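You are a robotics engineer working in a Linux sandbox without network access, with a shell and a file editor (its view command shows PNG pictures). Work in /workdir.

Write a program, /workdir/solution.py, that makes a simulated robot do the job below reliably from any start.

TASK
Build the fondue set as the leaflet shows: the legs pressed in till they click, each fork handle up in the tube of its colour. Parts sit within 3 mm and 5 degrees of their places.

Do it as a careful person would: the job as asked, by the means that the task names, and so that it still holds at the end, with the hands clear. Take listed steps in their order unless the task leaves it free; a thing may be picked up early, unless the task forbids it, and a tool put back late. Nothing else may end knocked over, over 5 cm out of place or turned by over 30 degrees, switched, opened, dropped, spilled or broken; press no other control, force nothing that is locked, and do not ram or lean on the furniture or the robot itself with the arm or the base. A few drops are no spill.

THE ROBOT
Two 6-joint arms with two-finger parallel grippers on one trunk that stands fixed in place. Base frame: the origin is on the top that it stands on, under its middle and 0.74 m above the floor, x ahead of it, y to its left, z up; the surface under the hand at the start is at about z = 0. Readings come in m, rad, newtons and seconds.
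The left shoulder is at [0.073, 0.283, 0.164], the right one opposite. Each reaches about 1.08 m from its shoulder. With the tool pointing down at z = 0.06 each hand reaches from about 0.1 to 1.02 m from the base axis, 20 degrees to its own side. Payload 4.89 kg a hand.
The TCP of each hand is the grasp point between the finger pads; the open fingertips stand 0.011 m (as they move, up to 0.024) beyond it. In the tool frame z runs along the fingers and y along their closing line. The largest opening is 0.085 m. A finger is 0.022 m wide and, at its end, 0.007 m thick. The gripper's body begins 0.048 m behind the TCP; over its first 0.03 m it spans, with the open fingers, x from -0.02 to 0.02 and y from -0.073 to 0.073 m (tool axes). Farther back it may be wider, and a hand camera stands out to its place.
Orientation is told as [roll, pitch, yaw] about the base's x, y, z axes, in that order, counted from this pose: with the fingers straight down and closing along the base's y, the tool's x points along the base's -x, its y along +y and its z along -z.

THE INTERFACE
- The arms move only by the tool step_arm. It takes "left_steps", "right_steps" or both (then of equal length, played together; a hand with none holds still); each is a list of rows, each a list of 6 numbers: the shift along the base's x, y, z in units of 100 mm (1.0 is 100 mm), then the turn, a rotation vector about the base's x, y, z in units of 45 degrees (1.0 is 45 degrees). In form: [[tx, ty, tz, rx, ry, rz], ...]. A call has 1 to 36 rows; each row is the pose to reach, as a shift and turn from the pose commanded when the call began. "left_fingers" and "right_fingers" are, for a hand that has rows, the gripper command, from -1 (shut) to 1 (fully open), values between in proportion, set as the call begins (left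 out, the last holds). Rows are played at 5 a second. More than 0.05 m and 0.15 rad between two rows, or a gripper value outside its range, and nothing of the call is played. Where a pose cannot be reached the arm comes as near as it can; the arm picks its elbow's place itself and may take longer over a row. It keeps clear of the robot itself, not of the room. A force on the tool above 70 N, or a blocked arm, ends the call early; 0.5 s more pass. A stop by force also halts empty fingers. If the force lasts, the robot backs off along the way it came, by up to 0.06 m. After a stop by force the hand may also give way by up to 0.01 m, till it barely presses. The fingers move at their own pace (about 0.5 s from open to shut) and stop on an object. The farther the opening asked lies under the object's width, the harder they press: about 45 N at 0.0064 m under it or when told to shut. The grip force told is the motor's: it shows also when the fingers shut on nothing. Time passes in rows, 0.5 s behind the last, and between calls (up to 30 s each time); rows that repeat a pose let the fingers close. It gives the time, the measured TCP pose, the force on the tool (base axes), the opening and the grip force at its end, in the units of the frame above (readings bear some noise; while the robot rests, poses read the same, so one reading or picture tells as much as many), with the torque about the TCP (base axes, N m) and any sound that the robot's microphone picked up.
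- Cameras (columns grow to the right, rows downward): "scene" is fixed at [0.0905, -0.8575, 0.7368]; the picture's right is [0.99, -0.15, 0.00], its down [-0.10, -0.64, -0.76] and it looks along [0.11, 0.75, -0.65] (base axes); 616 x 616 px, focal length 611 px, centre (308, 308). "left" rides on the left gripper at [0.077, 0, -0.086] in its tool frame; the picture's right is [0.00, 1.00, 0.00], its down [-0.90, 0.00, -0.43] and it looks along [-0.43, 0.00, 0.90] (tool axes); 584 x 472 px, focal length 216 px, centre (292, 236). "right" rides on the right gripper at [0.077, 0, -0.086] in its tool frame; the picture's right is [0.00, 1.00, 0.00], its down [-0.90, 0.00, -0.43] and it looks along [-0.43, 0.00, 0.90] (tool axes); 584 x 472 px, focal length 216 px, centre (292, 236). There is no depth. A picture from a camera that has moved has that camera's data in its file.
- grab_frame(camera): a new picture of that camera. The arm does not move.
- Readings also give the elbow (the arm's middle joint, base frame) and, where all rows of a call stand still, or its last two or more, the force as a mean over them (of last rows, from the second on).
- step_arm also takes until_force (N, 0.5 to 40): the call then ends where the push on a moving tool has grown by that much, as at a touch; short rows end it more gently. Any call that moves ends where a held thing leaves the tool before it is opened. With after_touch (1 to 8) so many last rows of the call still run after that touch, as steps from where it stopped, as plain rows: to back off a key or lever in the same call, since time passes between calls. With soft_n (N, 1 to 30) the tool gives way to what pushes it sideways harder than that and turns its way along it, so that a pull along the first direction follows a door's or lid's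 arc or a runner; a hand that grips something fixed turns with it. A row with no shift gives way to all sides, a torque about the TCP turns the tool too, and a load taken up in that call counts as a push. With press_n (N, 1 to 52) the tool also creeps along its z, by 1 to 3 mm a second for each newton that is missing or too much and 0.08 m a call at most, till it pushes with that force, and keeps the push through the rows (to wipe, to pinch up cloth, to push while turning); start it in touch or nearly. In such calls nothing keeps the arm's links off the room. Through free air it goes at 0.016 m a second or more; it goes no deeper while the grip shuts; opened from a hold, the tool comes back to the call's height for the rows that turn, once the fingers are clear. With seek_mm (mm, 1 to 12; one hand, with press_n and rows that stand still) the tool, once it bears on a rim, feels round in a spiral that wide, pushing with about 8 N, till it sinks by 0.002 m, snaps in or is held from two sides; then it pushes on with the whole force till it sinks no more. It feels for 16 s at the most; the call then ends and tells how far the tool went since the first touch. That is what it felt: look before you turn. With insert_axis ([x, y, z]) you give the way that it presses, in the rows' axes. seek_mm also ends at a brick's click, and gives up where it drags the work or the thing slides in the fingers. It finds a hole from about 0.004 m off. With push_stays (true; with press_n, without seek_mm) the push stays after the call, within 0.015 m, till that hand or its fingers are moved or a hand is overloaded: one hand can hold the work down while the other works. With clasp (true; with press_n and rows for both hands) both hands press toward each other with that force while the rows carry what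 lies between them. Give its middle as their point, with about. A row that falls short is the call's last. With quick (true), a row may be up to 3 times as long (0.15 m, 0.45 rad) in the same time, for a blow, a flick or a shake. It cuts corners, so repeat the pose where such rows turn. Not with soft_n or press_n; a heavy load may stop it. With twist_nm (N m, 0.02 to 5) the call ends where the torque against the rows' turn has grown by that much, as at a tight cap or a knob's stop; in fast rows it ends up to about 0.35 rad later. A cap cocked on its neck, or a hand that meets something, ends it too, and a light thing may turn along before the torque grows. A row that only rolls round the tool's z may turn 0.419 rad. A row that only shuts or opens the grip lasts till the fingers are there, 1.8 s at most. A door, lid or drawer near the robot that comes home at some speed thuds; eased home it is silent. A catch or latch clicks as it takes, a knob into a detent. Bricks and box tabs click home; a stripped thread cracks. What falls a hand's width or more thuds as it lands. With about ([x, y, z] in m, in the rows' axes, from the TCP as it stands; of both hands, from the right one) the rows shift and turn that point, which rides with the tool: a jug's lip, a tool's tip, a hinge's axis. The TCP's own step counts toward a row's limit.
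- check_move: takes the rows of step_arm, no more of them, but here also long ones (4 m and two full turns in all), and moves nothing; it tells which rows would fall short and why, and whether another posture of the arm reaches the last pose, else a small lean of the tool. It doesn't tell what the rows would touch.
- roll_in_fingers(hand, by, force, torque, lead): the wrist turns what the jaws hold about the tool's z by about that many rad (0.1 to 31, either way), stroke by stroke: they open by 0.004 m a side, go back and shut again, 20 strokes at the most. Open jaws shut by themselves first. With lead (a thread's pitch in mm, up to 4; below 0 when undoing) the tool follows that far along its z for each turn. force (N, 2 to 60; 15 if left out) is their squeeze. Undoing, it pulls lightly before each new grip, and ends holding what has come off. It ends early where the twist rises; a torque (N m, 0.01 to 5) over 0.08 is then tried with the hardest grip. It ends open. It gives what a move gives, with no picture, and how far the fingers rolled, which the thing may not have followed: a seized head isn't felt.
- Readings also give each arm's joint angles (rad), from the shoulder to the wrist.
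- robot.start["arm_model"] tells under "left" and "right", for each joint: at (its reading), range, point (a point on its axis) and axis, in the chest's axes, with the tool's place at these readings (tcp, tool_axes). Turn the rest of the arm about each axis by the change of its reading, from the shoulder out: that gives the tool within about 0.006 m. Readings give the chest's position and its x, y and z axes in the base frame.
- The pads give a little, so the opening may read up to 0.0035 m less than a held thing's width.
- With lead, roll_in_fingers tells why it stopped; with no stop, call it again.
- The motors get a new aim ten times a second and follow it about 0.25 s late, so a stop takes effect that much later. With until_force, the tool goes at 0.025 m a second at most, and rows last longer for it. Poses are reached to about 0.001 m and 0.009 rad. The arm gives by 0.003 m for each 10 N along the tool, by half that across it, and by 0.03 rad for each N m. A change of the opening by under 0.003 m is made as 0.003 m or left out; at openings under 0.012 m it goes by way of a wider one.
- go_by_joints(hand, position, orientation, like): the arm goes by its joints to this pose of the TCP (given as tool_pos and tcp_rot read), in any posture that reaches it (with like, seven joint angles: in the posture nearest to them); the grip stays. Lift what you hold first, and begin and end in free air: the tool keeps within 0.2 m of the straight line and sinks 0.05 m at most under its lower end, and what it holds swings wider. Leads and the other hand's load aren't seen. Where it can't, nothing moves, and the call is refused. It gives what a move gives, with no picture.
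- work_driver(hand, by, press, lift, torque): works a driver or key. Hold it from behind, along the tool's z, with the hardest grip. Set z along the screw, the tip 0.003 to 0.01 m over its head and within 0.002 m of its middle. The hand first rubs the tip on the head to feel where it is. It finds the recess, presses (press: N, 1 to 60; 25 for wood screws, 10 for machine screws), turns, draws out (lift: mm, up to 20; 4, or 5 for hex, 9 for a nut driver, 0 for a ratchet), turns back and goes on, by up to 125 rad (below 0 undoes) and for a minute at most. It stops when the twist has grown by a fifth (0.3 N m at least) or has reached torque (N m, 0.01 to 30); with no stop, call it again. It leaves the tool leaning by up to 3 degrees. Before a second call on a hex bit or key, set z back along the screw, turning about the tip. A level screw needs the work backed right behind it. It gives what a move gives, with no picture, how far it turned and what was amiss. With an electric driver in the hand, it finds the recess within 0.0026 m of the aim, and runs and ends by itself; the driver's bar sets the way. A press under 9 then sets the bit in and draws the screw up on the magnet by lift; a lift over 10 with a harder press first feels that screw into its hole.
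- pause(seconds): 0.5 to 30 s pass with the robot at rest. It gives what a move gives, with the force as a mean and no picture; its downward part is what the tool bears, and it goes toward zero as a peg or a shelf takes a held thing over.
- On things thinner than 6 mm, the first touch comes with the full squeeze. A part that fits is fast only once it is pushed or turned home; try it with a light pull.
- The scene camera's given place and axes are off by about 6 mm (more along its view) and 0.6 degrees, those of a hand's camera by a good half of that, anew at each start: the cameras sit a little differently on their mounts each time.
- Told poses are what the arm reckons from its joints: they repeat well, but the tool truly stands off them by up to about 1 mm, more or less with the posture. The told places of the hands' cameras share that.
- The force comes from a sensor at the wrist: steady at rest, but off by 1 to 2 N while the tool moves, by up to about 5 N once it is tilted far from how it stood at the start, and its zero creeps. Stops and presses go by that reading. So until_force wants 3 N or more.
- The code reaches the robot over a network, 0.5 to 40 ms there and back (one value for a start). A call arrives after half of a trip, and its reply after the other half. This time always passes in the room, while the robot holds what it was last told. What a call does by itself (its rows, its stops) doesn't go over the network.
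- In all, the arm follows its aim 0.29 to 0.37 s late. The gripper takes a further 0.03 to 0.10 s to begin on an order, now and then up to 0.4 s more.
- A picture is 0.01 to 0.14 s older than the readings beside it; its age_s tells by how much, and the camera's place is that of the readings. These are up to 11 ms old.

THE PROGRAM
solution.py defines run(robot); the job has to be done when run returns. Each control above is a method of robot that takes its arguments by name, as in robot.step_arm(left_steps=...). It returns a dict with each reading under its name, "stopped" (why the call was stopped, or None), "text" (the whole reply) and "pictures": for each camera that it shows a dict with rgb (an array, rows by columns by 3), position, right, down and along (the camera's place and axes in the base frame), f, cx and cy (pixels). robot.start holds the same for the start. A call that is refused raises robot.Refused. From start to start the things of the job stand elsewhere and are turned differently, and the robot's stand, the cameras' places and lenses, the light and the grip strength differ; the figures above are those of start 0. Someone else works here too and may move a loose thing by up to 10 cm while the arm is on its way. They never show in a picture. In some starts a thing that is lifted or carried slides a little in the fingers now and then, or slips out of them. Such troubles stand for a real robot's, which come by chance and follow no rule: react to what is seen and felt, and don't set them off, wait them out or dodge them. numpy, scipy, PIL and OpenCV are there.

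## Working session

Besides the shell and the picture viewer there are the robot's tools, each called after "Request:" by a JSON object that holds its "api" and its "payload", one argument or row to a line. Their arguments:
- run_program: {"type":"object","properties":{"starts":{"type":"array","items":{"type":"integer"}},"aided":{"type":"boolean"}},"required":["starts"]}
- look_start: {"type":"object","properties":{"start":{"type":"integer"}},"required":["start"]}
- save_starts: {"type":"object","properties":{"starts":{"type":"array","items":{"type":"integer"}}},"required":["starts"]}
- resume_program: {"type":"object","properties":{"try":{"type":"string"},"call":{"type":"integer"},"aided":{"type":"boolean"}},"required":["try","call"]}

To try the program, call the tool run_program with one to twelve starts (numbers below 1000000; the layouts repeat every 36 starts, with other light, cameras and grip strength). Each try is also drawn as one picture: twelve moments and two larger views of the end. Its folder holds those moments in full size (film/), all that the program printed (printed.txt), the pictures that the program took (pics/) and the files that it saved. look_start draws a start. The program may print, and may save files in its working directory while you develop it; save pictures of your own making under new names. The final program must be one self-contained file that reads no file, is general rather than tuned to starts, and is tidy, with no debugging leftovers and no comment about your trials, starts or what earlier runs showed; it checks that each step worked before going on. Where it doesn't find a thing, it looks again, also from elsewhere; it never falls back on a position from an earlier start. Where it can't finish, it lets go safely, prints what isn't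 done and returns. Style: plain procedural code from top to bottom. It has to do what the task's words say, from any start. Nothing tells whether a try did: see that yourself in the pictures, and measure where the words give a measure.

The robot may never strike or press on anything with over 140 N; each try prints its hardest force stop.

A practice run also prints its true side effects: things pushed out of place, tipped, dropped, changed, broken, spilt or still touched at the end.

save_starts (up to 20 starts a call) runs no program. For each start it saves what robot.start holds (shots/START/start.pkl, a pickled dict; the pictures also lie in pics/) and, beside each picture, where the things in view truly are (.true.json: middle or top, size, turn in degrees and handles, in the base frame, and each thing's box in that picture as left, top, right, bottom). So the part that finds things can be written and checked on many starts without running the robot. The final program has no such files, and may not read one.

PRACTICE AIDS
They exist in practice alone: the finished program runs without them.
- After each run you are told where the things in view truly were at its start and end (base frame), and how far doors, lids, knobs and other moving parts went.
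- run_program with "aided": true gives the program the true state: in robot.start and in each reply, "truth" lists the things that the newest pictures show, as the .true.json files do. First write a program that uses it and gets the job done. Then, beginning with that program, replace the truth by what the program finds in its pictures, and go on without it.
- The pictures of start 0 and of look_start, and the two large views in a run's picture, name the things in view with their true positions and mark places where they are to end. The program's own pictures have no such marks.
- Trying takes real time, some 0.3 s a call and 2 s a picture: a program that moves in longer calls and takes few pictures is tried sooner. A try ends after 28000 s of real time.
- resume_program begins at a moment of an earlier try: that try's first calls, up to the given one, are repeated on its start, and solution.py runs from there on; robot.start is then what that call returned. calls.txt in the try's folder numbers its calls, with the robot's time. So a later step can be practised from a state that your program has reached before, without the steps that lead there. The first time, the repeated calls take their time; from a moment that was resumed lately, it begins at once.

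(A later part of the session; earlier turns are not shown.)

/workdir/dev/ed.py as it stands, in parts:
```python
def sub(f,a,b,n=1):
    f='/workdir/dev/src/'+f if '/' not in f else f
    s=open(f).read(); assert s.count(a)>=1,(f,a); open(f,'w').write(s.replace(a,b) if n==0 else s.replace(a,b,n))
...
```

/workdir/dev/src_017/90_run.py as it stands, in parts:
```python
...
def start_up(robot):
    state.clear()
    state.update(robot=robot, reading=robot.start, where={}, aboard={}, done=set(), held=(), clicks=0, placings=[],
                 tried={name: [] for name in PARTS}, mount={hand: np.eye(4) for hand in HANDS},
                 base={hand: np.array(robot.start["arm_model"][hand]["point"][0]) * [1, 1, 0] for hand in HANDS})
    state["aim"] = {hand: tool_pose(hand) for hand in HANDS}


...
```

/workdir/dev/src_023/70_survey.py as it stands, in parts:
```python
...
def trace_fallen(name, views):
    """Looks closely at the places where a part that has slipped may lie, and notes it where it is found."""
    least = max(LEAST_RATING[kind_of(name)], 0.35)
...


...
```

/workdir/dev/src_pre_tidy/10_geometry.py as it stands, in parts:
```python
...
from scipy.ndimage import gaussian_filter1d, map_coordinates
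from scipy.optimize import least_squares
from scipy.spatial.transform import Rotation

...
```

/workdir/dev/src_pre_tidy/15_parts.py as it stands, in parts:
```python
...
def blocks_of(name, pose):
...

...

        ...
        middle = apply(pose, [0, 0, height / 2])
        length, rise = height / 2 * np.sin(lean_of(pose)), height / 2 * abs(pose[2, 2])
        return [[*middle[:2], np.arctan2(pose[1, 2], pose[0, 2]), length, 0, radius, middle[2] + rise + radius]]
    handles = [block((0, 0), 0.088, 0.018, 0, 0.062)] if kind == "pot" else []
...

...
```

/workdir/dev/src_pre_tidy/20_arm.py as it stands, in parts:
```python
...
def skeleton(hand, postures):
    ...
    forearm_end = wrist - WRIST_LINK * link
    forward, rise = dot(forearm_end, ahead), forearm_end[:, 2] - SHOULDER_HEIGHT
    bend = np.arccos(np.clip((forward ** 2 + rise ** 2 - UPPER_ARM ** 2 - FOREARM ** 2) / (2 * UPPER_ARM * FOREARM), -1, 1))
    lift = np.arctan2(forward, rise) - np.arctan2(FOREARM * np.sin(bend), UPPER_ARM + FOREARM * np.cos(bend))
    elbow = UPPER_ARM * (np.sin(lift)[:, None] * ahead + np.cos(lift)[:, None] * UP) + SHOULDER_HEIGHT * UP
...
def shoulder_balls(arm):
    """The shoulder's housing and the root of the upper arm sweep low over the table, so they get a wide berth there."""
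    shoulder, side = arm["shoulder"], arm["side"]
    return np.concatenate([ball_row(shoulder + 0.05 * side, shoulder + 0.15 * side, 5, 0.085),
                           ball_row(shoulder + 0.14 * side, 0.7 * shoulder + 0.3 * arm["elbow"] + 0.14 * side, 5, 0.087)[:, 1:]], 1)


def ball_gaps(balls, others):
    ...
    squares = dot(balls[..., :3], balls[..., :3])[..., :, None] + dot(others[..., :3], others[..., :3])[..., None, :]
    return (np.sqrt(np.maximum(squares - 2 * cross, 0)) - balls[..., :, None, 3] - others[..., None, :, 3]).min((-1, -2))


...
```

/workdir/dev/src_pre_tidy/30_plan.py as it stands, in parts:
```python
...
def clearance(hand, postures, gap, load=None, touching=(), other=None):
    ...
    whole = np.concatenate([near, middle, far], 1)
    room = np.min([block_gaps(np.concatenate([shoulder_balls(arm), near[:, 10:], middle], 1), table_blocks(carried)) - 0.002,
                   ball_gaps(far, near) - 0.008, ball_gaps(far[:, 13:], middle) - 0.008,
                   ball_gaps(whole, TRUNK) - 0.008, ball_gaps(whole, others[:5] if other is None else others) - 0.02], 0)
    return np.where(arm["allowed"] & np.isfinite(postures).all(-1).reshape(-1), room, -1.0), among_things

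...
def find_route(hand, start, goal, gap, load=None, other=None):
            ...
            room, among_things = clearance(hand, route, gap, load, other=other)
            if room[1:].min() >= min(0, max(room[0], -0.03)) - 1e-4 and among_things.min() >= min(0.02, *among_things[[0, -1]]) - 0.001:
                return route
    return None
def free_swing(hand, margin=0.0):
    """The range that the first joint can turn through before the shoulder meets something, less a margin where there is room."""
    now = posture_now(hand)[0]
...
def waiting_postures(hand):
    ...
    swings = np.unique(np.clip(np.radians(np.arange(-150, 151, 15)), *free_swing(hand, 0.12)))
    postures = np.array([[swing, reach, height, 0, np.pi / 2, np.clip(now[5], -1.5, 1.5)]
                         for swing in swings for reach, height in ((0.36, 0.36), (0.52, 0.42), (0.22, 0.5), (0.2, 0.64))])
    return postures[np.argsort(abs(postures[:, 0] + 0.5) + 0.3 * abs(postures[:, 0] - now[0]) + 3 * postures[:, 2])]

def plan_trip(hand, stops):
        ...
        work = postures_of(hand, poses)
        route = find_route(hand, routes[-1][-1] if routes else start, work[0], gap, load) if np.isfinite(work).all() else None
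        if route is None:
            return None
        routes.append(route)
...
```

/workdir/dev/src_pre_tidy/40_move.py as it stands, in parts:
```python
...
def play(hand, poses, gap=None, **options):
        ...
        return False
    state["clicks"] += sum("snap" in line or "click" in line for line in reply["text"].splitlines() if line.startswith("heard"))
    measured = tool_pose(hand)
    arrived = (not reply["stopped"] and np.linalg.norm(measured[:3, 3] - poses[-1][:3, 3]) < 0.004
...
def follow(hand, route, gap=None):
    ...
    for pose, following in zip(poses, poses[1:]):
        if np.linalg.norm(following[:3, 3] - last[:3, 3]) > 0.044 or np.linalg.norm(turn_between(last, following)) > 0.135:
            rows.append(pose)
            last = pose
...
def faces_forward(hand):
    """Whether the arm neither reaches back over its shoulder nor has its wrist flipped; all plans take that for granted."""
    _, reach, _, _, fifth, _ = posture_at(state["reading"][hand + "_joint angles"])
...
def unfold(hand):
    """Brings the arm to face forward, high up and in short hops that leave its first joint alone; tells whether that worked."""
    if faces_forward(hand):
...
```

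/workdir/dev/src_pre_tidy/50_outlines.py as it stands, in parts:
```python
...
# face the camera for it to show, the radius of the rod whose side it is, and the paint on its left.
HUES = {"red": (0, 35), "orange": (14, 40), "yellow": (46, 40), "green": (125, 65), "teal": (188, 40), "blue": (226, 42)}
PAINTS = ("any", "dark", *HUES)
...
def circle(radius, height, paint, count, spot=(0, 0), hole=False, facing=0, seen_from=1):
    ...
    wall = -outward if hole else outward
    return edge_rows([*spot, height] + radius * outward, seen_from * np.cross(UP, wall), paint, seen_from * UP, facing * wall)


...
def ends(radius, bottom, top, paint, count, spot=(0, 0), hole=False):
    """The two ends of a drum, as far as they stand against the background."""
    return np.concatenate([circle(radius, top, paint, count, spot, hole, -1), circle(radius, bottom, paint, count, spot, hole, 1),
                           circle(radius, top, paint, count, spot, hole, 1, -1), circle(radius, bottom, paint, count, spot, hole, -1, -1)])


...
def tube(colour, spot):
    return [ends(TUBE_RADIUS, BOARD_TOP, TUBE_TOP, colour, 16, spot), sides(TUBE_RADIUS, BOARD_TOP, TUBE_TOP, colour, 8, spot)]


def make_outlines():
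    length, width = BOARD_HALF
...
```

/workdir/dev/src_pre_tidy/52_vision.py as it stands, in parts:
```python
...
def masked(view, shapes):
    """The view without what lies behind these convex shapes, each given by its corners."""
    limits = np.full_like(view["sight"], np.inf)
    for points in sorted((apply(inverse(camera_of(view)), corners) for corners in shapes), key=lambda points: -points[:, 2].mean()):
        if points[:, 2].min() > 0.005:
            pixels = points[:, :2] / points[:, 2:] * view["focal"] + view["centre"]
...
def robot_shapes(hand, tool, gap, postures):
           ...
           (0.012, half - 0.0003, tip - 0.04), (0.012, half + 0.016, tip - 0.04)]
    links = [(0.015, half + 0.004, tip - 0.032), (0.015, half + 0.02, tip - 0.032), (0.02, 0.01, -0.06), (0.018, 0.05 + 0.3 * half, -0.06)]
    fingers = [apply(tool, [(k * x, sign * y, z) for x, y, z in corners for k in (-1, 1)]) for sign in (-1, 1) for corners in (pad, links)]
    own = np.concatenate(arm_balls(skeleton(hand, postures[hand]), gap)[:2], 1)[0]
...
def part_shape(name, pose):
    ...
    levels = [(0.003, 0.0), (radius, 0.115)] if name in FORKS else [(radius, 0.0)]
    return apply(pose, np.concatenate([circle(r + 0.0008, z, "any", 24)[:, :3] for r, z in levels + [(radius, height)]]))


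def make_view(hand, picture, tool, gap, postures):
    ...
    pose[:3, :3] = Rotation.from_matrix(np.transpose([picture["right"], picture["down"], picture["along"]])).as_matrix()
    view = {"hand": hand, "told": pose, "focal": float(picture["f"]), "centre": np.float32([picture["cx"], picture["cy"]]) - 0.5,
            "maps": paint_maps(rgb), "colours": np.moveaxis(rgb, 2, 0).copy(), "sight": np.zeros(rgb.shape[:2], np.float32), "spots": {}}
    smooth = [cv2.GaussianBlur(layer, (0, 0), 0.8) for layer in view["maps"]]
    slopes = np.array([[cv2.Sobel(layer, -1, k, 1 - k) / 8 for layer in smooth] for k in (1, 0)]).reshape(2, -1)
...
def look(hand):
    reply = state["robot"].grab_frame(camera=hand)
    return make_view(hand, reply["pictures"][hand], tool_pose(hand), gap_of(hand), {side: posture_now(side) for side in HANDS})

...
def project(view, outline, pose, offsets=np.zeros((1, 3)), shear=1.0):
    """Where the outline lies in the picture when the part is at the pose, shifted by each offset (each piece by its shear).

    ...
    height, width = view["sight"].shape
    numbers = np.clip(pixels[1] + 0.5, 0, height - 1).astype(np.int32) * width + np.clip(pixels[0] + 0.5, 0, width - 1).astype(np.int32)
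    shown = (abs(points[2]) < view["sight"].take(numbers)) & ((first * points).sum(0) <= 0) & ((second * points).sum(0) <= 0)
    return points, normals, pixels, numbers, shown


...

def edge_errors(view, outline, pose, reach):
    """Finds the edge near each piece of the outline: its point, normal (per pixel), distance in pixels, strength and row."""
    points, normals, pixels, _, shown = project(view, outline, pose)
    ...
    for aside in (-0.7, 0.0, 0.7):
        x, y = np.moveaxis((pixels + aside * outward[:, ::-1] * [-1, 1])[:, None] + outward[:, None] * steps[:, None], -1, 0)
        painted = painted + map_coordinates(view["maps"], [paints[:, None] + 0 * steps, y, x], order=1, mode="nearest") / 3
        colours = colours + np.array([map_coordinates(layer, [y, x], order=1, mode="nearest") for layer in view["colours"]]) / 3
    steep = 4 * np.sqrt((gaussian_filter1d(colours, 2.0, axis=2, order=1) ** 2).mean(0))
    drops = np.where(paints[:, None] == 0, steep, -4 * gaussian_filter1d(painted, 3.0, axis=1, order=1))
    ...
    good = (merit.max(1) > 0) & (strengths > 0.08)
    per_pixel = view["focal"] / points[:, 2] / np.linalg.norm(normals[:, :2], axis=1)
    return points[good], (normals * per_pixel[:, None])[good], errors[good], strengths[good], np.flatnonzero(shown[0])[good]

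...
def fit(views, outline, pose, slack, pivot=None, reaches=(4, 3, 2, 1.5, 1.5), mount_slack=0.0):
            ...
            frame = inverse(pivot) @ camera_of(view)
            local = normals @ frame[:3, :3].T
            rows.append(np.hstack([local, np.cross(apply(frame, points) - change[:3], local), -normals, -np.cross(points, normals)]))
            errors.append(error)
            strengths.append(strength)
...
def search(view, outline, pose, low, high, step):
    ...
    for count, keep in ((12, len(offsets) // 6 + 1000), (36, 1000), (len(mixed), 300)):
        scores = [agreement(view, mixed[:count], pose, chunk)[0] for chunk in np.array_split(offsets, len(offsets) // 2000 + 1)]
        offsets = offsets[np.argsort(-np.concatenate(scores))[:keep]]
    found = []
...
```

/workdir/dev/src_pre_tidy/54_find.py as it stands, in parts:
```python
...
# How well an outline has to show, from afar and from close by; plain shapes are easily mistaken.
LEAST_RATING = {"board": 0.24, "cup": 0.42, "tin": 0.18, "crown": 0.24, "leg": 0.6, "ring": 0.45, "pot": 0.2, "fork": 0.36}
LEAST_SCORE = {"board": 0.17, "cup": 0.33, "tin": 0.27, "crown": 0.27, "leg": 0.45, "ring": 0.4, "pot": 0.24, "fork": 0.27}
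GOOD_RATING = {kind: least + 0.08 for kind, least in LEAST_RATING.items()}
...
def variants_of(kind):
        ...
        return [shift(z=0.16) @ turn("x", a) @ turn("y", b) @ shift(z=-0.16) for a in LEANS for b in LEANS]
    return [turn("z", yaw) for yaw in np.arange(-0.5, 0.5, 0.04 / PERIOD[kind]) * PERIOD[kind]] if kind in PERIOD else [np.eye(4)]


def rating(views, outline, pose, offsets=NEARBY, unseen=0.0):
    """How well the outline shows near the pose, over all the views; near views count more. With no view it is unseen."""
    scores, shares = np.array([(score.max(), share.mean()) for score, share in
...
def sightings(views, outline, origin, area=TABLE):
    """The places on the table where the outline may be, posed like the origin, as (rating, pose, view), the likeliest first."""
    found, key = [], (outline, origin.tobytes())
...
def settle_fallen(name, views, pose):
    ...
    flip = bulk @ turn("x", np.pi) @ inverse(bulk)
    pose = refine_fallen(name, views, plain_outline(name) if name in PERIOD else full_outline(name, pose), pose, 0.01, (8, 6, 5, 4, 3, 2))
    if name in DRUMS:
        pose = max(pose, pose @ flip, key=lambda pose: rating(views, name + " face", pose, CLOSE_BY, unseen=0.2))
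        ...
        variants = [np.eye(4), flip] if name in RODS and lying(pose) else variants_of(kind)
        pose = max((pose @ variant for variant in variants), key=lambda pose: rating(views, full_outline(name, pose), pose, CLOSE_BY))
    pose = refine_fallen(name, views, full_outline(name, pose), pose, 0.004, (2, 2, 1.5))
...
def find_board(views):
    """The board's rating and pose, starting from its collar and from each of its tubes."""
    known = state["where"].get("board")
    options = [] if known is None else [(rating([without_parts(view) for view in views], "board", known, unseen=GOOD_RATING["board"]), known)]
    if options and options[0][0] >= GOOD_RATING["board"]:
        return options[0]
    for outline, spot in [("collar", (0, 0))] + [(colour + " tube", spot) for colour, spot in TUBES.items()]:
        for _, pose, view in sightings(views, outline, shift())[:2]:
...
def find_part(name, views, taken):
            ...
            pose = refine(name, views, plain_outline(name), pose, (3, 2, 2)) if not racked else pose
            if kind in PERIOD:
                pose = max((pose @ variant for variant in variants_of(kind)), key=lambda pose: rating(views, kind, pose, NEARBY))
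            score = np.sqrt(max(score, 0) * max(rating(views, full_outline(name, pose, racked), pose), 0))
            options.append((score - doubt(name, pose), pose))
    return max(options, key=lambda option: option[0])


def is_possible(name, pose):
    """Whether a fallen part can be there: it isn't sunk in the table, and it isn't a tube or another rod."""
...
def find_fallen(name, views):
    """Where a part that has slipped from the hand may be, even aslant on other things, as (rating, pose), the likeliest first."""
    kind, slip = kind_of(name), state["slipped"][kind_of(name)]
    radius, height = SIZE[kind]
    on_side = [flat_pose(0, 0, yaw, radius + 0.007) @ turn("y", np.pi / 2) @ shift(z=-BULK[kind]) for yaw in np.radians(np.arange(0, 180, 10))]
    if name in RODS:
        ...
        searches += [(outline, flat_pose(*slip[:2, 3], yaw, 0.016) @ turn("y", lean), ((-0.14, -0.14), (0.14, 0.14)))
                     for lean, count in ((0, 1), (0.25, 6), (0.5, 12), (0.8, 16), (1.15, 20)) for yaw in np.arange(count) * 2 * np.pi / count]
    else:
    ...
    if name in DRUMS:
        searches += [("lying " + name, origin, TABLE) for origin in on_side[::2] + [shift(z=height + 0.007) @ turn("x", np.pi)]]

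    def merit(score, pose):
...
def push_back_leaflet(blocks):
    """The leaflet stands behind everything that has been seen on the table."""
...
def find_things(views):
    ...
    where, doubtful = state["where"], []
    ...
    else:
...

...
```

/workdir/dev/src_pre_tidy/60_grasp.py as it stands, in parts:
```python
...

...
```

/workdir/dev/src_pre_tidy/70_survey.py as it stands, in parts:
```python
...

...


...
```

```bash
cd /workdir; cat > dev/tidy1.py <<'EOF'
exec(open('/workdir/dev/ed.py').read())
def brk(f, before, after, indent):
    """break the line between two pieces of text"""
    sub(f, before + " " + after, before + "\n" + " " * indent + after)
f='20_arm.py'
sub(f,'''    bend = np.arccos(np.clip((forward ** 2 + rise ** 2 - UPPER_ARM ** 2 - FOREARM ** 2) / (2 * UPPER_ARM * FOREARM), -1, 1))
''','''    cosine = (forward ** 2 + upward ** 2 - UPPER_ARM ** 2 - FOREARM ** 2) / (2 * UPPER_ARM * FOREARM)
    bend = np.arccos(np.clip(cosine, -1, 1))
''')
sub(f,'forward, rise = dot','forward, upward = dot'); sub(f,'np.arctan2(forward, rise)','np.arctan2(forward, upward)')
sub(f,'''    shoulder, side = arm["shoulder"], arm["side"]
    return np.concatenate([ball_row(shoulder + 0.05 * side, shoulder + 0.15 * side, 5, 0.085),
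                           ball_row(shoulder + 0.14 * side, 0.7 * shoulder + 0.3 * arm["elbow"] + 0.14 * side, 5, 0.087)[:, 1:]], 1)
''','''    shoulder, side = arm["shoulder"], arm["side"]
    housing = ball_row(shoulder + 0.05 * side, shoulder + 0.15 * side, 5, 0.085)
    root = ball_row(shoulder + 0.14 * side, 0.7 * shoulder + 0.3 * arm["elbow"] + 0.14 * side, 5, 0.087)
    return np.concatenate([housing, root[:, 1:]], 1)
''')
sub(f,'''    return (np.sqrt(np.maximum(squares - 2 * cross, 0)) - balls[..., :, None, 3] - others[..., None, :, 3]).min((-1, -2))
''','''    distances = np.sqrt(np.maximum(squares - 2 * cross, 0))
    return (distances - balls[..., :, None, 3] - others[..., None, :, 3]).min((-1, -2))
''')
f='15_parts.py'
sub(f,'length, rise = height','length, climb = height'); sub(f,'middle[2] + rise + radius','middle[2] + climb + radius')
sub('10_geometry.py','from scipy.optimize import least_squares\n','')
f='30_plan.py'
sub(f,'''    room = np.min([block_gaps(np.concatenate([shoulder_balls(arm), near[:, 10:], middle], 1), table_blocks(carried)) - 0.002,
                   ball_gaps(far, near) - 0.008, ball_gaps(far[:, 13:], middle) - 0.008,
                   ball_gaps(whole, TRUNK) - 0.008, ball_gaps(whole, others[:5] if other is None else others) - 0.02], 0)
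''','''    links = np.concatenate([shoulder_balls(arm), near[:, 10:], middle], 1)
    room = np.min([block_gaps(links, table_blocks(carried)) - 0.002, ball_gaps(whole, TRUNK) - 0.008,
                   ball_gaps(far, near) - 0.008, ball_gaps(far[:, 13:], middle) - 0.008,
                   ball_gaps(whole, others[:5] if other is None else others) - 0.02], 0)
''')
sub(f,'''            if room[1:].min() >= min(0, max(room[0], -0.03)) - 1e-4 and among_things.min() >= min(0.02, *among_things[[0, -1]]) - 0.001:
''','''            arm_is_clear = room[1:].min() >= min(0, max(room[0], -0.03)) - 1e-4
            if arm_is_clear and among_things.min() >= min(0.02, *among_things[[0, -1]]) - 0.001:
''')
sub(f,'"""The range that the first joint can turn through before the shoulder meets something, less a margin where there is room."""',
      '"""How far the first joint can turn before the shoulder meets something, less a margin where there is room."""')
sub(f,'''    postures = np.array([[swing, reach, height, 0, np.pi / 2, np.clip(now[5], -1.5, 1.5)]
                         for swing in swings for reach, height in ((0.36, 0.36), (0.52, 0.42), (0.22, 0.5), (0.2, 0.64))])
''','''    postures = np.array([[swing, reach, height, 0, np.pi / 2, np.clip(now[5], -1.5, 1.5)] for swing in swings
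                         for reach, height in ((0.36, 0.36), (0.52, 0.42), (0.22, 0.5), (0.2, 0.64))])
''')
sub(f,'''        route = find_route(hand, routes[-1][-1] if routes else start, work[0], gap, load) if np.isfinite(work).all() else None
        if route is None:
''','''        if not np.isfinite(work).all():
            return None
        route = find_route(hand, routes[-1][-1] if routes else start, work[0], gap, load)
        if route is None:
''')
f='40_move.py'
sub(f,'''    state["clicks"] += sum("snap" in line or "click" in line for line in reply["text"].splitlines() if line.startswith("heard"))
''','''    sounds = [text for text in reply["text"].splitlines() if text.startswith("heard")]
    state["clicks"] += sum("snap" in sound or "click" in sound for sound in sounds)
''')
sub(f,'''        if np.linalg.norm(following[:3, 3] - last[:3, 3]) > 0.044 or np.linalg.norm(turn_between(last, following)) > 0.135:
''','''        way, angle = np.linalg.norm(following[:3, 3] - last[:3, 3]), np.linalg.norm(turn_between(last, following))
        if way > 0.044 or angle > 0.135:
''')
sub(f,'"""Whether the arm neither reaches back over its shoulder nor has its wrist flipped; all plans take that for granted."""',
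      '"""Whether the arm neither reaches back over its shoulder nor has its wrist flipped, as all plans assume."""')
sub(f,'"""Brings the arm to face forward, high up and in short hops that leave its first joint alone; tells whether that worked."""',
      '"""Brings the arm to face forward, in short hops high up that spare its first joint; tells whether that worked."""')
f='50_outlines.py'
brk(f,'"green": (125, 65),','"teal": (188, 40)',8)
sub(f,'''    return edge_rows([*spot, height] + radius * outward, seen_from * np.cross(UP, wall), paint, seen_from * UP, facing * wall)
''','''    points, directions = [*spot, height] + radius * outward, seen_from * np.cross(UP, wall)
    return edge_rows(points, directions, paint, seen_from * UP, facing * wall)
''')
sub(f,'''    return np.concatenate([circle(radius, top, paint, count, spot, hole, -1), circle(radius, bottom, paint, count, spot, hole, 1),
                           circle(radius, top, paint, count, spot, hole, 1, -1), circle(radius, bottom, paint, count, spot, hole, -1, -1)])
''','''    arcs = ((top, -1, 1), (bottom, 1, 1), (top, 1, -1), (bottom, -1, -1))
    return np.concatenate([circle(radius, height, paint, count, spot, hole, facing, seen_from)
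                           for height, facing, seen_from in arcs])
''')
brk(f,'colour, 16, spot),','sides(TUBE_RADIUS',12)
i=open('/workdir/dev/src/'+f).read().index('def make_outlines')
s=open('/workdir/dev/src/'+f).read()[:i]+'''def board_outlines():
    length, width = BOARD_HALF
    collar = [circle(COLLAR_RADIUS, COLLAR_TOP, "yellow", 36),
              circle(0.0298, COLLAR_TOP, "yellow", 36, hole=True, facing=-1),
              circle(0.0293, BOARD_TOP, "yellow", 36, hole=True, facing=1)]
    board = collar + [half_turned(np.concatenate([
        line((length, 0.01 - width, BOARD_TOP), (length, width - 0.01, BOARD_TOP), "any", 14, -1),
        line((length - 0.01, width, BOARD_TOP), (0.01 - length, width, BOARD_TOP), "any", 18, -1)]))]
    for spot in SOCKETS:
        board += [circle(SOCKET_RADIUS, SOCKET_TOP, "yellow", 20, spot, facing=-1),
                  circle(0.0086, SOCKET_TOP, "dark", 14, spot),
                  circle(0.0109, BOARD_TOP, "yellow", 14, spot, facing=1)]
    for colour, spot in TUBES.items():
        board += tube(colour, spot)
    return {"collar": collar, "board": board, **{colour + " tube": tube(colour, (0, 0)) for colour in TUBES}}


def burner_outlines():
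    cup = [circle(0.0282, 0.0237, "any", 48), circle(0.0253, 0.0237, "any", 48),
           circle(0.025, 0.0036, "any", 36, hole=True, facing=1)]
    tin = [ends(0.0231, 0.0004, 0.0313, "teal", 36), circle(0.019, 0.0322, "teal", 48, hole=True)]
    crown = [ends(0.0275, 0.0, 0.017, "yellow", 48), ends(0.0078, 0.0143, 0.017, "yellow", 16, hole=True)]
    return {"cup": cup, "tin": tin, "crown": crown, "cup face": cup[1:], "tin face": tin[1:], "crown face": crown[1:],
            "lying cup": cup[:2] + [ends(0.0282, 0.0, 0.0237, "any", 36), sides(0.0282, 0.0, 0.0237, "any", 8)],
            "lying tin": tin + [sides(0.0234, 0.0, 0.032, "teal", 10)],
            "lying crown": crown + [sides(0.0276, 0.0, 0.017, "yellow", 6)]}


def ring_and_pot_outlines():
    ring = [ends(0.076, 0.0006, 0.010, "dark", 60), ends(RING_INNER, 0.0006, 0.010, "dark", 48, hole=True)]
    rim = [circle(0.0669, 0.070, "orange", 60, facing=-1), circle(0.0631, 0.070, "orange", 72, hole=True)]
    corners = [(0.068, -0.0174, 0.0605), (0.0875, -0.0174, 0.0605), (0.0875, 0.0174, 0.0605), (0.068, 0.0174, 0.0605)]
    handles = half_turned(np.concatenate([line(a, b, "orange", 6) for a, b in zip(corners, corners[1:])]))
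    return {"round ring": ring, "ring": ring + [circle(0.004, 0.010, "dark", 12, spot) for spot in SOCKETS],
            "round pot": rim, "pot": rim + [handles]}


def leg_outlines():
    leg = [sides(0.0069, 0.026, 0.088, "dark", 10), circle(0.0069, 0.088, "dark", 24, facing=-1)]
    bar = [sides(0.0069, 0.0, 0.088, "dark", 10)]
    return {"leg": leg + [sides(0.0069, 0.0, 0.026, "dark", 5), circle(0.0066, 0.0, "dark", 16, facing=1)],
            "racked leg": leg + [circle(0.0075, RACK_TOP - RACK_FLOOR, "dark", 16, facing=1)],
            "held leg": [sides(0.0069, 0.03, 0.07, "dark", 6), circle(0.0069, 0.088, "dark", 48, facing=-1)],
            "lying leg": bar + [ends(0.0068, 0.0, 0.088, "dark", 20), sides(0.003, 0.089, 0.098, "any", 4)],
            "leg bar": bar, "leg hole": [circle(0.0075, RACK_TOP - RACK_FLOOR, "dark", 16)]}


def fork_outlines(colour):
    name = colour + " fork"
    handle = [sides(0.0056, 0.125, 0.185, colour, 9), circle(0.006, 0.1838, colour, 20, facing=-1)]
    handle_ends = [circle(0.006, 0.1838, "any", 40, facing=-1), circle(0.0055, 0.115, "any", 20, facing=1)]
    fork = handle + handle_ends + [sides(0.0061, 0.115, 0.185, "any", 5), sides(0.0017, 0.056, 0.112, "any", 4)]
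    return {name: fork, colour + " handle": handle, name + " bar": [sides(0.0056, 0.115, 0.185, colour, 10)],
            "racked " + name: fork + [circle(0.0034, RACK_TOP - RACK_FLOOR, "dark", 24, facing=1)],
            "held " + name: handle_ends + [sides(0.0059, 0.118, 0.15, colour, 6), sides(0.0017, 0.03, 0.112, "any", 5)],
            "lying " + name: [sides(0.0059, 0.117, 0.185, colour, 10), ends(0.005, 0.112, 0.1845, colour, 16),
                              sides(0.0017, 0.015, 0.11, "any", 8)],
            "fork hole": [circle(0.0034, RACK_TOP - RACK_FLOOR, "dark", 16)]}


def make_outlines():
    groups = [board_outlines(), burner_outlines(), ring_and_pot_outlines(), leg_outlines(), *map(fork_outlines, TUBES)]
    return {name: np.concatenate(pieces).astype(np.float32) for group in groups for name, pieces in group.items()}


OUTLINES = make_outlines()


'''
open('/workdir/dev/src/'+f,'w').write(s)
f='52_vision.py'
sub(f,'''    limits = np.full_like(view["sight"], np.inf)
    for points in sorted((apply(inverse(camera_of(view)), corners) for corners in shapes), key=lambda points: -points[:, 2].mean()):
''','''    limits, to_camera = np.full_like(view["sight"], np.inf), inverse(camera_of(view))
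    for points in sorted((apply(to_camera, corners) for corners in shapes), key=lambda points: -points[:, 2].mean()):
''')
brk(f,'(0.015, half + 0.02, tip - 0.032),','(0.02, 0.01, -0.06)',13)
brk(f,'for k in (-1, 1)])','for sign in (-1, 1) for corners',15)
sub(f,'''    return apply(pose, np.concatenate([circle(r + 0.0008, z, "any", 24)[:, :3] for r, z in levels + [(radius, height)]]))
''','''    circles = [circle(r + 0.0008, z, "any", 24) for r, z in levels + [(radius, height)]]
    return apply(pose, np.concatenate(circles)[:, :3])
''')
sub(f,'''    view = {"hand": hand, "told": pose, "focal": float(picture["f"]), "centre": np.float32([picture["cx"], picture["cy"]]) - 0.5,
            "maps": paint_maps(rgb), "colours": np.moveaxis(rgb, 2, 0).copy(), "sight": np.zeros(rgb.shape[:2], np.float32), "spots": {}}
''','''    view = {"hand": hand, "told": pose, "focal": float(picture["f"]), "maps": paint_maps(rgb), "spots": {},
            "centre": np.float32([picture["cx"], picture["cy"]]) - 0.5, "colours": np.moveaxis(rgb, 2, 0).copy(),
            "sight": np.zeros(rgb.shape[:2], np.float32)}
''')
sub(f,'''    reply = state["robot"].grab_frame(camera=hand)
    return make_view(hand, reply["pictures"][hand], tool_pose(hand)''','''    picture = state["robot"].grab_frame(camera=hand)["pictures"][hand]
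    return make_view(hand, picture, tool_pose(hand)''')
sub(f,'"""Where the outline lies in the picture when the part is at the pose, shifted by each offset (each piece by its shear).',
      '"""Where the outline lies in the picture, with the part at the pose plus each offset (times each piece\'s shear).')
sub(f,'''    numbers = np.clip(pixels[1] + 0.5, 0, height - 1).astype(np.int32) * width + np.clip(pixels[0] + 0.5, 0, width - 1).astype(np.int32)
    shown = (abs(points[2]) < view["sight"].take(numbers)) & ((first * points).sum(0) <= 0) & ((second * points).sum(0) <= 0)
    return points, normals, pixels, numbers, shown
''','''    numbers = (np.clip(pixels[1] + 0.5, 0, height - 1).astype(np.int32) * width
               + np.clip(pixels[0] + 0.5, 0, width - 1).astype(np.int32))
    facing = ((first * points).sum(0) <= 0) & ((second * points).sum(0) <= 0)
    return points, normals, pixels, numbers, facing & (abs(points[2]) < view["sight"].take(numbers))
''')
sub(f,'"""Finds the edge near each piece of the outline: its point, normal (per pixel), distance in pixels, strength and row."""',
      '"""The edge near each piece of the outline: its point, normal (per pixel), offset in pixels, strength and row."""')
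sub(f,'''        x, y = np.moveaxis((pixels + aside * outward[:, ::-1] * [-1, 1])[:, None] + outward[:, None] * steps[:, None], -1, 0)
        painted = painted + map_coordinates(view["maps"], [paints[:, None] + 0 * steps, y, x], order=1, mode="nearest") / 3
        colours = colours + np.array([map_coordinates(layer, [y, x], order=1, mode="nearest") for layer in view["colours"]]) / 3
''','''        middles = pixels + aside * outward[:, ::-1] * [-1, 1]
        x, y = np.moveaxis(middles[:, None] + outward[:, None] * steps[:, None], -1, 0)
        painted = painted + sampled(view["maps"], paints[:, None] + 0 * steps, y, x) / 3
        colours = colours + np.array([sampled(layer, y, x) for layer in view["colours"]]) / 3
''')
sub(f,'def edge_errors(','''def sampled(array, *coordinates):
    return map_coordinates(array, coordinates, order=1, mode="nearest")


def edge_errors(''')
sub(f,'''    per_pixel = view["focal"] / points[:, 2] / np.linalg.norm(normals[:, :2], axis=1)
    return points[good], (normals * per_pixel[:, None])[good], errors[good]''','''    normals = normals * (view["focal"] / points[:, 2] / np.linalg.norm(normals[:, :2], axis=1))[:, None]
    return points[good], normals[good], errors[good]''')
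sub(f,'''            local = normals @ frame[:3, :3].T
            rows.append(np.hstack([local, np.cross(apply(frame, points) - change[:3], local), -normals, -np.cross(points, normals)]))
''','''            local, levers = normals @ frame[:3, :3].T, apply(frame, points) - change[:3]
            rows.append(np.hstack([local, np.cross(levers, local), -normals, -np.cross(points, normals)]))
''')
sub(f,'''        scores = [agreement(view, mixed[:count], pose, chunk)[0] for chunk in np.array_split(offsets, len(offsets) // 2000 + 1)]
''','''        chunks = np.array_split(offsets, len(offsets) // 2000 + 1)
        scores = [agreement(view, mixed[:count], pose, chunk)[0] for chunk in chunks]
''')
f='54_find.py'
brk(f,'"crown": 0.24,','"leg": 0.6,',16); brk(f,'"crown": 0.27,','"leg": 0.45,',15)
sub(f,'''    kind = kind_of(name)
    return {"ring": "round ring", "pot": "round pot", "leg": "racked leg", "fork": name.replace("fork", "handle")}.get(kind, kind)
''','''    plain = {"ring": "round ring", "pot": "round pot", "leg": "racked leg", "fork": name.replace("fork", "handle")}
    return plain.get(kind_of(name), name)
''')
sub(f,'''    return [turn("z", yaw) for yaw in np.arange(-0.5, 0.5, 0.04 / PERIOD[kind]) * PERIOD[kind]] if kind in PERIOD else [np.eye(4)]
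''','''    if kind in PERIOD:
        return [turn("z", yaw) for yaw in np.arange(-0.5, 0.5, 0.04 / PERIOD[kind]) * PERIOD[kind]]
    return [np.eye(4)]


def best_variant(pose, variants, merit):
    return max((pose @ variant for variant in variants), key=merit)
''')
sub(f,'"""How well the outline shows near the pose, over all the views; near views count more. With no view it is unseen."""',
      '"""How well the outline shows near the pose; near views count more, and where none shows it, it rates as unseen."""')
sub(f,'"""The places on the table where the outline may be, posed like the origin, as (rating, pose, view), the likeliest first."""',
      '"""Where on the table the outline may be, posed like the origin, as (rating, pose, view), the likeliest first."""')
sub(f,'''    pose = refine_fallen(name, views, plain_outline(name) if name in PERIOD else full_outline(name, pose), pose, 0.01, (8, 6, 5, 4, 3, 2))
''','''    outline = plain_outline(name) if name in PERIOD else full_outline(name, pose)
    pose = refine_fallen(name, views, outline, pose, 0.01, (8, 6, 5, 4, 3, 2))
''')
sub(f,'pose = max((pose @ variant for variant in variants), key=lambda pose: rating(views, full_outline(name, pose), pose, CLOSE_BY))',
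      'pose = best_variant(pose, variants, lambda pose: rating(views, full_outline(name, pose), pose, CLOSE_BY))')
sub(f,'''    known = state["where"].get("board")
    options = [] if known is None else [(rating([without_parts(view) for view in views], "board", known, unseen=GOOD_RATING["board"]), known)]
    if options and options[0][0] >= GOOD_RATING["board"]:
        return options[0]
''','''    known, options = state["where"].get("board"), []
    if known is not None:
        clear = [without_parts(view) for view in views]
        options = [(rating(clear, "board", known, unseen=GOOD_RATING["board"]), known)]
        if options[0][0] >= GOOD_RATING["board"]:
            return options[0]
''')
sub(f,'pose = max((pose @ variant for variant in variants_of(kind)), key=lambda pose: rating(views, kind, pose, NEARBY))',
      'pose = best_variant(pose, variants_of(kind), lambda pose: rating(views, kind, pose, NEARBY))')
sub(f,'''            pose = max((pose @ variant for variant in variants_of(kind)),
                       key=lambda pose: agreement(view, OUTLINES[outline], pose, NEARBY[::10] / 10)[0].max())
''','''            pose = best_variant(pose, variants_of(kind),
                                lambda pose: agreement(view, OUTLINES[outline], pose, NEARBY[::10] / 10)[0].max())
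''')
sub(f,'"""Where a part that has slipped from the hand may be, even aslant on other things, as (rating, pose), the likeliest first."""',
      '"""Where a part that has slipped may be, even aslant on other things, as (rating, pose), the likeliest first."""')
brk(f,'@ shift(z=-BULK[kind])','for yaw in np.radians(np.arange(0, 180, 10))',15)
brk(f,'(1.15, 20))','for yaw in np.arange(count)',21)
sub(f,'''        searches += [("lying " + name, origin, TABLE) for origin in on_side[::2] + [shift(z=height + 0.007) @ turn("x", np.pi)]]
''','''        on_top = shift(z=height + 0.007) @ turn("x", np.pi)
        searches += [("lying " + name, origin, TABLE) for origin in on_side[::2] + [on_top]]
''')
brk(f,'* width + rounding','for x, _, yaw, length',14)
sub(f,'"""Notes where the board and the loose parts are, and forgets those that are gone; gives those that aren\'t seen well."""',
      '"""Notes where the board and the loose parts are, forgets those that are gone, and gives those not seen well."""')
sub(f,'''        views, pose = [view], search(view, OUTLINES[plain_outline(name)], upright(guess), (-span, -span), (span, span), 0.001)[0]
''','''        views = [view]
        pose = search(view, OUTLINES[plain_outline(name)], upright(guess), (-span, -span), (span, span), 0.001)[0]
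''')
sub(f,'''        pose = fit(views, OUTLINES[outline], upright(pose, SIZE[kind][1] / 2), [0.002, 0.002, 0, 0, 0, 0], reaches=(4, 2, 1.5))
''','''        pose = upright(pose, SIZE[kind][1] / 2)
        pose = fit(views, OUTLINES[outline], pose, [0.002, 0.002, 0, 0, 0, 0], reaches=(4, 2, 1.5))
''')
sub(f,'''    x, y, _ = tops[agreement(view, OUTLINES[outline], guess, height * tops, OUTLINES[outline][:, 2] / height)[0].argmax()]
''','''    scores, _ = agreement(view, OUTLINES[outline], guess, height * tops, OUTLINES[outline][:, 2] / height)
    x, y, _ = tops[scores.argmax()]
''')
sub(f,'''    slides = 0.00075 * np.stack(np.meshgrid(np.arange(-8, 9), [0], np.arange(-20, 5)), -1).reshape(-1, 3) @ pivot[:3, :3].T
    options = []
''','''    slides = 0.00075 * np.stack(np.meshgrid(np.arange(-8, 9), [0], np.arange(-20, 5)), -1).reshape(-1, 3)
    slides, options = slides @ pivot[:3, :3].T, []
''')
f='60_grasp.py'
sub(f,'"""The tool\'s pose in the frame of an upright part that it grips, heading this way and tilted about its closing line."""',
      '"""The tool\'s pose in the frame of an upright part that it grips, at this yaw and tilt about its closing line."""')
sub(f,'''    grasps = [(shift(z=0.017 if middle == np.pi / 4 else 0.012) @ turn("y", -middle - change) @ DOWNWARD @ near_tips @ turn("z", roll), 3 * abs(change))
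''','''    centre = shift(z=0.017 if middle == np.pi / 4 else 0.012)
    grasps = [(centre @ turn("y", -middle - change) @ DOWNWARD @ near_tips @ turn("z", roll), 3 * abs(change))
''')
brk(f,'@ grasp, cost)','for spin in same_looking(kind)[::2]',12)
sub(f,'''    poses = np.array([target @ alike @ inverse(in_tool) for alike in same_looking(kind)[:1 if name in RODS and lying(target) else None]])
''','''    spins = [np.eye(4)] if name in RODS and lying(target) else same_looking(kind)
    poses = np.array([target @ spin @ inverse(in_tool) for spin in spins])
''')
sub(f,'"""Extra costs of tool poses at a part: for a hidden foot, a lean that the pads don\'t take out, and a grasp tried before."""',
      '"""Extra costs of tool poses at a part: for a hidden foot, a lean that the pads leave, and a grasp used before."""')
sub(f,'"""Whether the part could be taken on from this spot: to its place or, if it has tumbled, a quarter turn nearer to upright."""',
      '"""Whether the part could go on from this spot: to its place or, if tumbled, a quarter turn nearer to upright."""')
sub(f,'''                          for x, y, _ in grid((0.18, -0.42), (0.46, 0.42), 0.07) for yaw''','''                          for x, y, _ in grid((0.18, -0.42), (0.46, 0.42), 0.07)
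                          for yaw''')
sub(f,'''        merits = np.minimum(rooms, 0.08) - 0.04 * np.linalg.norm(spots[:, :3, 3] - origin[:3, 3], axis=1) - 0.1 * abs(spots[:, 0, 3] - 0.32)
''','''        ways = np.linalg.norm(spots[:, :3, 3] - origin[:3, 3], axis=1)
        merits = np.minimum(rooms, 0.08) - 0.04 * ways - 0.1 * abs(spots[:, 0, 3] - 0.32)
''')
f='70_survey.py'
sub(f,'height + rise, 0, np.pi / 2, sixth] for rise in','height + more, 0, np.pi / 2, sixth] for more in')
sub(f,'def look_closely(hand, spot, rise=0.0)','def look_closely(hand, spot, higher=0.0)')
sub(f,'''    return look_round(hand, swing, np.clip(reach, 0.24, 0.7), np.array([0.13, 0.2, 0.13]) + rise) if np.isfinite(swing) else []
''','''    if not np.isfinite(swing):
        return []
    return look_round(hand, swing, np.clip(reach, 0.24, 0.7), np.array([0.13, 0.2, 0.13]) + higher)
''')
sub(f,'"""Looks closely, where an arm can, at the places where a part that has slipped may lie, and notes it where it is found."""',
      '"""Looks closely at the places where a part that has slipped may lie, and notes it where it is found."""')
sub(f,'for rise in (0.0, 0.08):','for higher in (0.0, 0.08):'); sub(f,'board[:3, 3], rise)','board[:3, 3], higher)')
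brk(f,'[0.005, 0.005, 0, 0, 0, 0.03],','reaches=(10',23)
f='80_work.py'
sub(f,'''    state["held outline"] = as_seen(view, OUTLINES[outline if lying(pose) else "held " + outline], pose) if name in RODS else OUTLINES[outline]
''','''    state["held outline"] = OUTLINES[outline]
    if name in RODS:
        state["held outline"] = as_seen(view, OUTLINES[outline if lying(pose) else "held " + outline], pose)
''')
sub(f,'''        if holding(name, hand) and travel(hand, [raised(release, GRIP[kind_of(name)][5]), release], load=(name, in_tool)):
''','''        above = raised(release, GRIP[kind_of(name)][5])
        if holding(name, hand) and travel(hand, [above, release], load=(name, in_tool)):
''')
sub(f,'''    clicked = name in LEGS and (state["clicks"] > clicks or -state["aim"][hand][2, 2] > 0.78) and press_home(name, hand, clicks)
''','''    can_press = -state["aim"][hand][2, 2] > 0.78
    clicked = name in LEGS and (state["clicks"] > clicks or can_press) and press_home(name, hand, clicks)
''')
f='90_run.py'
sub(f,'''    state.update(robot=robot, reading=robot.start, where={}, aboard={}, done=set(), slipped={}, fallen=set(), lost=False, held=(), clicks=0, placings=[],
''','''    state.update(robot=robot, reading=robot.start, where={}, aboard={}, done=set(), held=(), clicks=0, placings=[],
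                 slipped={}, fallen=set(), lost=False,
''')
EOF
python3 dev/tidy1.py && awk 'length>120 {print FILENAME":"FNR": "$0}' dev/src/*.py; sh dev/build.sh; cat dev/debug.py | head -120
```

```text
dev/src/90_run.py:76:     print("Not done, these parts are not in place: " + ", ".join(left_over) if left_over else "The fondue set is built.")
1796 solution.py

# ======== development wrapper (not part of the final program)
import pickle, time as _time, sys as _sys, traceback as _tb
_CAP=int(globals().get("CAP",900)); _CPU=_CAP*.6; _LOG=[]; _OUT=open('notes.txt','w')
def dbg(*a): print(*a,file=_OUT,flush=True)
def _caller(skip=('look','play','_play','straight','follow','set_fingers','take_trip','travel','<genexpr>','<listcomp>','w','step_arm','grab_frame','_caller')):
    f=_sys._getframe(1)
    while f and f.f_code.co_name in skip: f=f.f_back
    return f"{f.f_code.co_name}:{f.f_lineno}"
def _fmt(x):
    if isinstance(x,np.ndarray) and x.shape==(4,4):
        return '<%.1f %.1f %.1f y%.1f l%.1f>'%(*x[:3,3]*1000,np.degrees(yaw_of(x)),np.degrees(lean_of(x)))
    if isinstance(x,np.ndarray): return str(np.round(x,3).tolist()) if x.size<8 else 'arr'
    if isinstance(x,dict): return 'v%s'%x['id'] if 'id' in x else '{'+', '.join(f'{k}:{_fmt(v)}' for k,v in x.items())+'}'
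    if isinstance(x,(list,tuple)): return '['+' '.join(_fmt(v) for v in x[:12])+']'
    if isinstance(x,(float,np.floating)): return '%.4g'%x
    return str(x)
class _Proxy:
    def __init__(s,r): s.r=r; s.start=r.start; s.Refused=r.Refused; s.n=0
    def __getattr__(s,k): return getattr(s.r,k)
    def step_arm(s,**k):
        if s.n>_CAP or _time.process_time()>_CPU: raise RuntimeError('cap')
        try: r=s.r.step_arm(**k)
        except s.Refused as e: dbg('REFUSED',_caller(),e); raise
        s.n+=1; h='left' if 'left_steps' in k else 'right'
        extra=[l[:60] if 'as much as was asked' in l else l for l in r['text'].split('\n') if not l.startswith(('time','left_','right_','chest','left joints','right joints'))]
        o={a:b for a,b in k.items() if 'steps' not in a and a!='insert_axis'}
        dbg(f"   #{s.n} {_caller()} {h[0]} t={r['time']} p={r[h+'_tool_pos']} F={r[h+'_contact_force']} g={r[h+'_finger_gap']}",_fmt(o) if o else '',extra or '')
        return r
    def go_by_joints(s,**k):
        try: r=s.r.go_by_joints(**k)
        except s.Refused as e: dbg('REFUSED joints',e); raise
        s.n+=1; dbg('   joints',k['hand'],r['time'],np.round(k['like'],2).tolist(),'->',r[k['hand']+'_joint angles'],r['stopped']); return r
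    def grab_frame(s,camera):
        r=s.r.grab_frame(camera=camera); s.n+=1; p=dict(r['pictures'][camera]); f=f"v{len(_LOG):03d}.png"
        cv2.imwrite(f,p.pop('rgb')[:,:,::-1])
        _LOG.append(dict(file=f,tag=_caller()+' '+str(state.get('doing','')),hand=camera,pic=p,tool=tool_pose(camera),gap=gap_of(camera),truth=r.get('truth',[]),call=s.n,
                         q={h:posture_now(h) for h in HANDS},base=state['base'],mount=dict(state['mount']),where=dict(state['where']),aboard=dict(state['aboard']),held=state.get('held'),fallen=set(state['fallen'])))
        pickle.dump(_LOG,open('log.pkl','wb'))
        return r
_look=look
def look(hand):
    v=_look(hand); v['id']=len(_LOG)-1; return v
def _truth_near(P,name):
    k=kind_of(name); word={'pot':'caquelon'}.get(k,k)
    C=next((c for c in ([t for t in e['truth'] if t['name'].endswith(word) and (k!='fork' or t['name'].split()[0]==name.split()[0])] for e in _LOG[:-7:-1]) if c),[])
    if not C: return ''
    c=apply(P,[0,0,SIZE[k][1]/2 if k in SIZE else .0357]); t=min(C,key=lambda t:np.linalg.norm(t['centre']-c))
    e=(c-t['centre'])*1000; per={'ring':120,'pot':180,'board':360}.get(k)
    return 'ERR %.1f %.1f %.1f'%tuple(e)+(' yaw %.1f'%wrapped(np.degrees(yaw_of(P))-t['yaw'],per) if per else '')+f" tilt {t['tilt']}"
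def _trace(name):
    f=globals().get(name)
    if f is None: return
    def w(*a,**k):
        if name in _OPEN: dbg('>>>',name,_fmt(a))
        if name in ('install',): state['doing']=a[0]
        t0=_time.process_time(); r=f(*a,**k); dt=_time.process_time()-t0
        P=[x for x in (r if isinstance(r,tuple) else (r,)) if isinstance(x,np.ndarray) and x.shape==(4,4)]
        N=[x for x in a if isinstance(x,str) and x not in HANDS]
        dbg('<<<' if name in _OPEN else ' ',name,'' if name in _OPEN else _fmt(a),'->',_fmt(r),_truth_near(P[0],N[0]) if P and N and name in _ERR else '','(%.1fs)'%dt if dt>1 else '')
        return r
    globals()[name]=w
_OPEN=('install','survey','calibrate')
_ERR=()
for _n in _OPEN+_ERR+('find_things','choose_stopover','lower','grip','lift_out','put','press_home','check_place'): _trace(_n)
_hp=held_pose
def held_pose(name,view,tool,in_tool):
    r=_hp(name,view,tool,in_tool); o=state['held outline']
    dbg('  held_pose',name,_fmt(view),'score %.2f -> %.2f'%(agreement(view,o,tool@in_tool)[0][0],agreement(view,o,tool@r)[0][0]),'' if r is in_tool else 'SLID '+_fmt(((tool@r)[:3,3]-(tool@in_tool)[:3,3])*1000),_fmt(tool@r),_truth_near(tool@r,name)); return r
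_lb=locate_board
def locate_board(view,load=None):
    r=_lb(view,load); B=state['where']['board']; a=agreement(without_parts(view,load=load),OUTLINES['board'],B)
    dbg('  board',_fmt(view),r,'score %.2f share %.2f'%(a[0][0],a[1][0]),_truth_near(B,'board')); return r
_lo=locate
def locate(name,views,*a,**k):
    P=_lo(name,views,*a,**k); view=views[-1]
    dbg('  locate',name,_fmt(view),None if P is None else 'score %.2f '%score_of(view,full_outline(name,P,in_rack(name)),P)+_fmt(P)+' '+_truth_near(P,name)); return P
_lt=locate_top
def locate_top(name,view,*a):
    P=_lt(name,view,*a)
    if name not in state['aboard'] or _sys._getframe(1).f_code.co_name=='grip': dbg('  top',name,_fmt(view),None if P is None else 'score %.2f '%score_of(view,full_outline(name,P,name in LEGS),P)+_fmt(P)+' '+_truth_near(P,name))
    return P
_fp=find_part
def find_part(name,*a):
    r=_fp(name,*a); dbg('  find',name,_fmt(r)); return r
_ff=find_fallen
def find_fallen(name,*a):
    t0=_time.process_time(); r=_ff(name,*a); dbg('  fallen',name,_fmt(r[:3]),_truth_near(r[0][1],name),'(%.1fs)'%(_time.process_time()-t0)); return r
_sf=settle_fallen
def settle_fallen(name,*a):
    r=_sf(name,*a)
    if _sys._getframe(1).f_code.co_name=='trace_fallen': dbg('  inspected',name,_fmt(r),_truth_near(r[1],name))
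    return r
_fb=find_board
def find_board(*a):
    r=_fb(*a); dbg('  find board',_fmt(r)); return r
def _final(robot):
    T={}
    for e in _LOG:
        for t in e['truth']:
            if t['name']!='stand leg': T[t['name']]=t
    if 'basalt board' not in T: return
    b=T['basalt board']; B=inverse(flat_pose(*b['centre'][:2],np.radians(b['yaw']))); out=[]
    for n,t in T.items():
        if 'rack' in n or n in('leaflet','basalt board'): continue
        c=n.split()[0]; p=apply(B,t['centre'])[:2]-TUBES.get(c,(0,0))
        out.append('%s %.1f/%d'%(n.split()[-1 if c not in TUBES else 0][:3],np.linalg.norm(p)*1000,t['tilt'])+('/y%d'%wrapped(t['yaw']-b['yaw'],180) if c=='enamel' else ''))
    dbg('FINAL',*out)
_run=run
def run(robot):
    try: _run(_Proxy(robot))
    except Exception as e: dbg(_tb.format_exc()); print('EXCEPTION',repr(e))
    finally:
        if state.get('robot') is not None: _final(robot)
        dbg('cpu',_time.process_time(),_fmt(state.get('where')))
```

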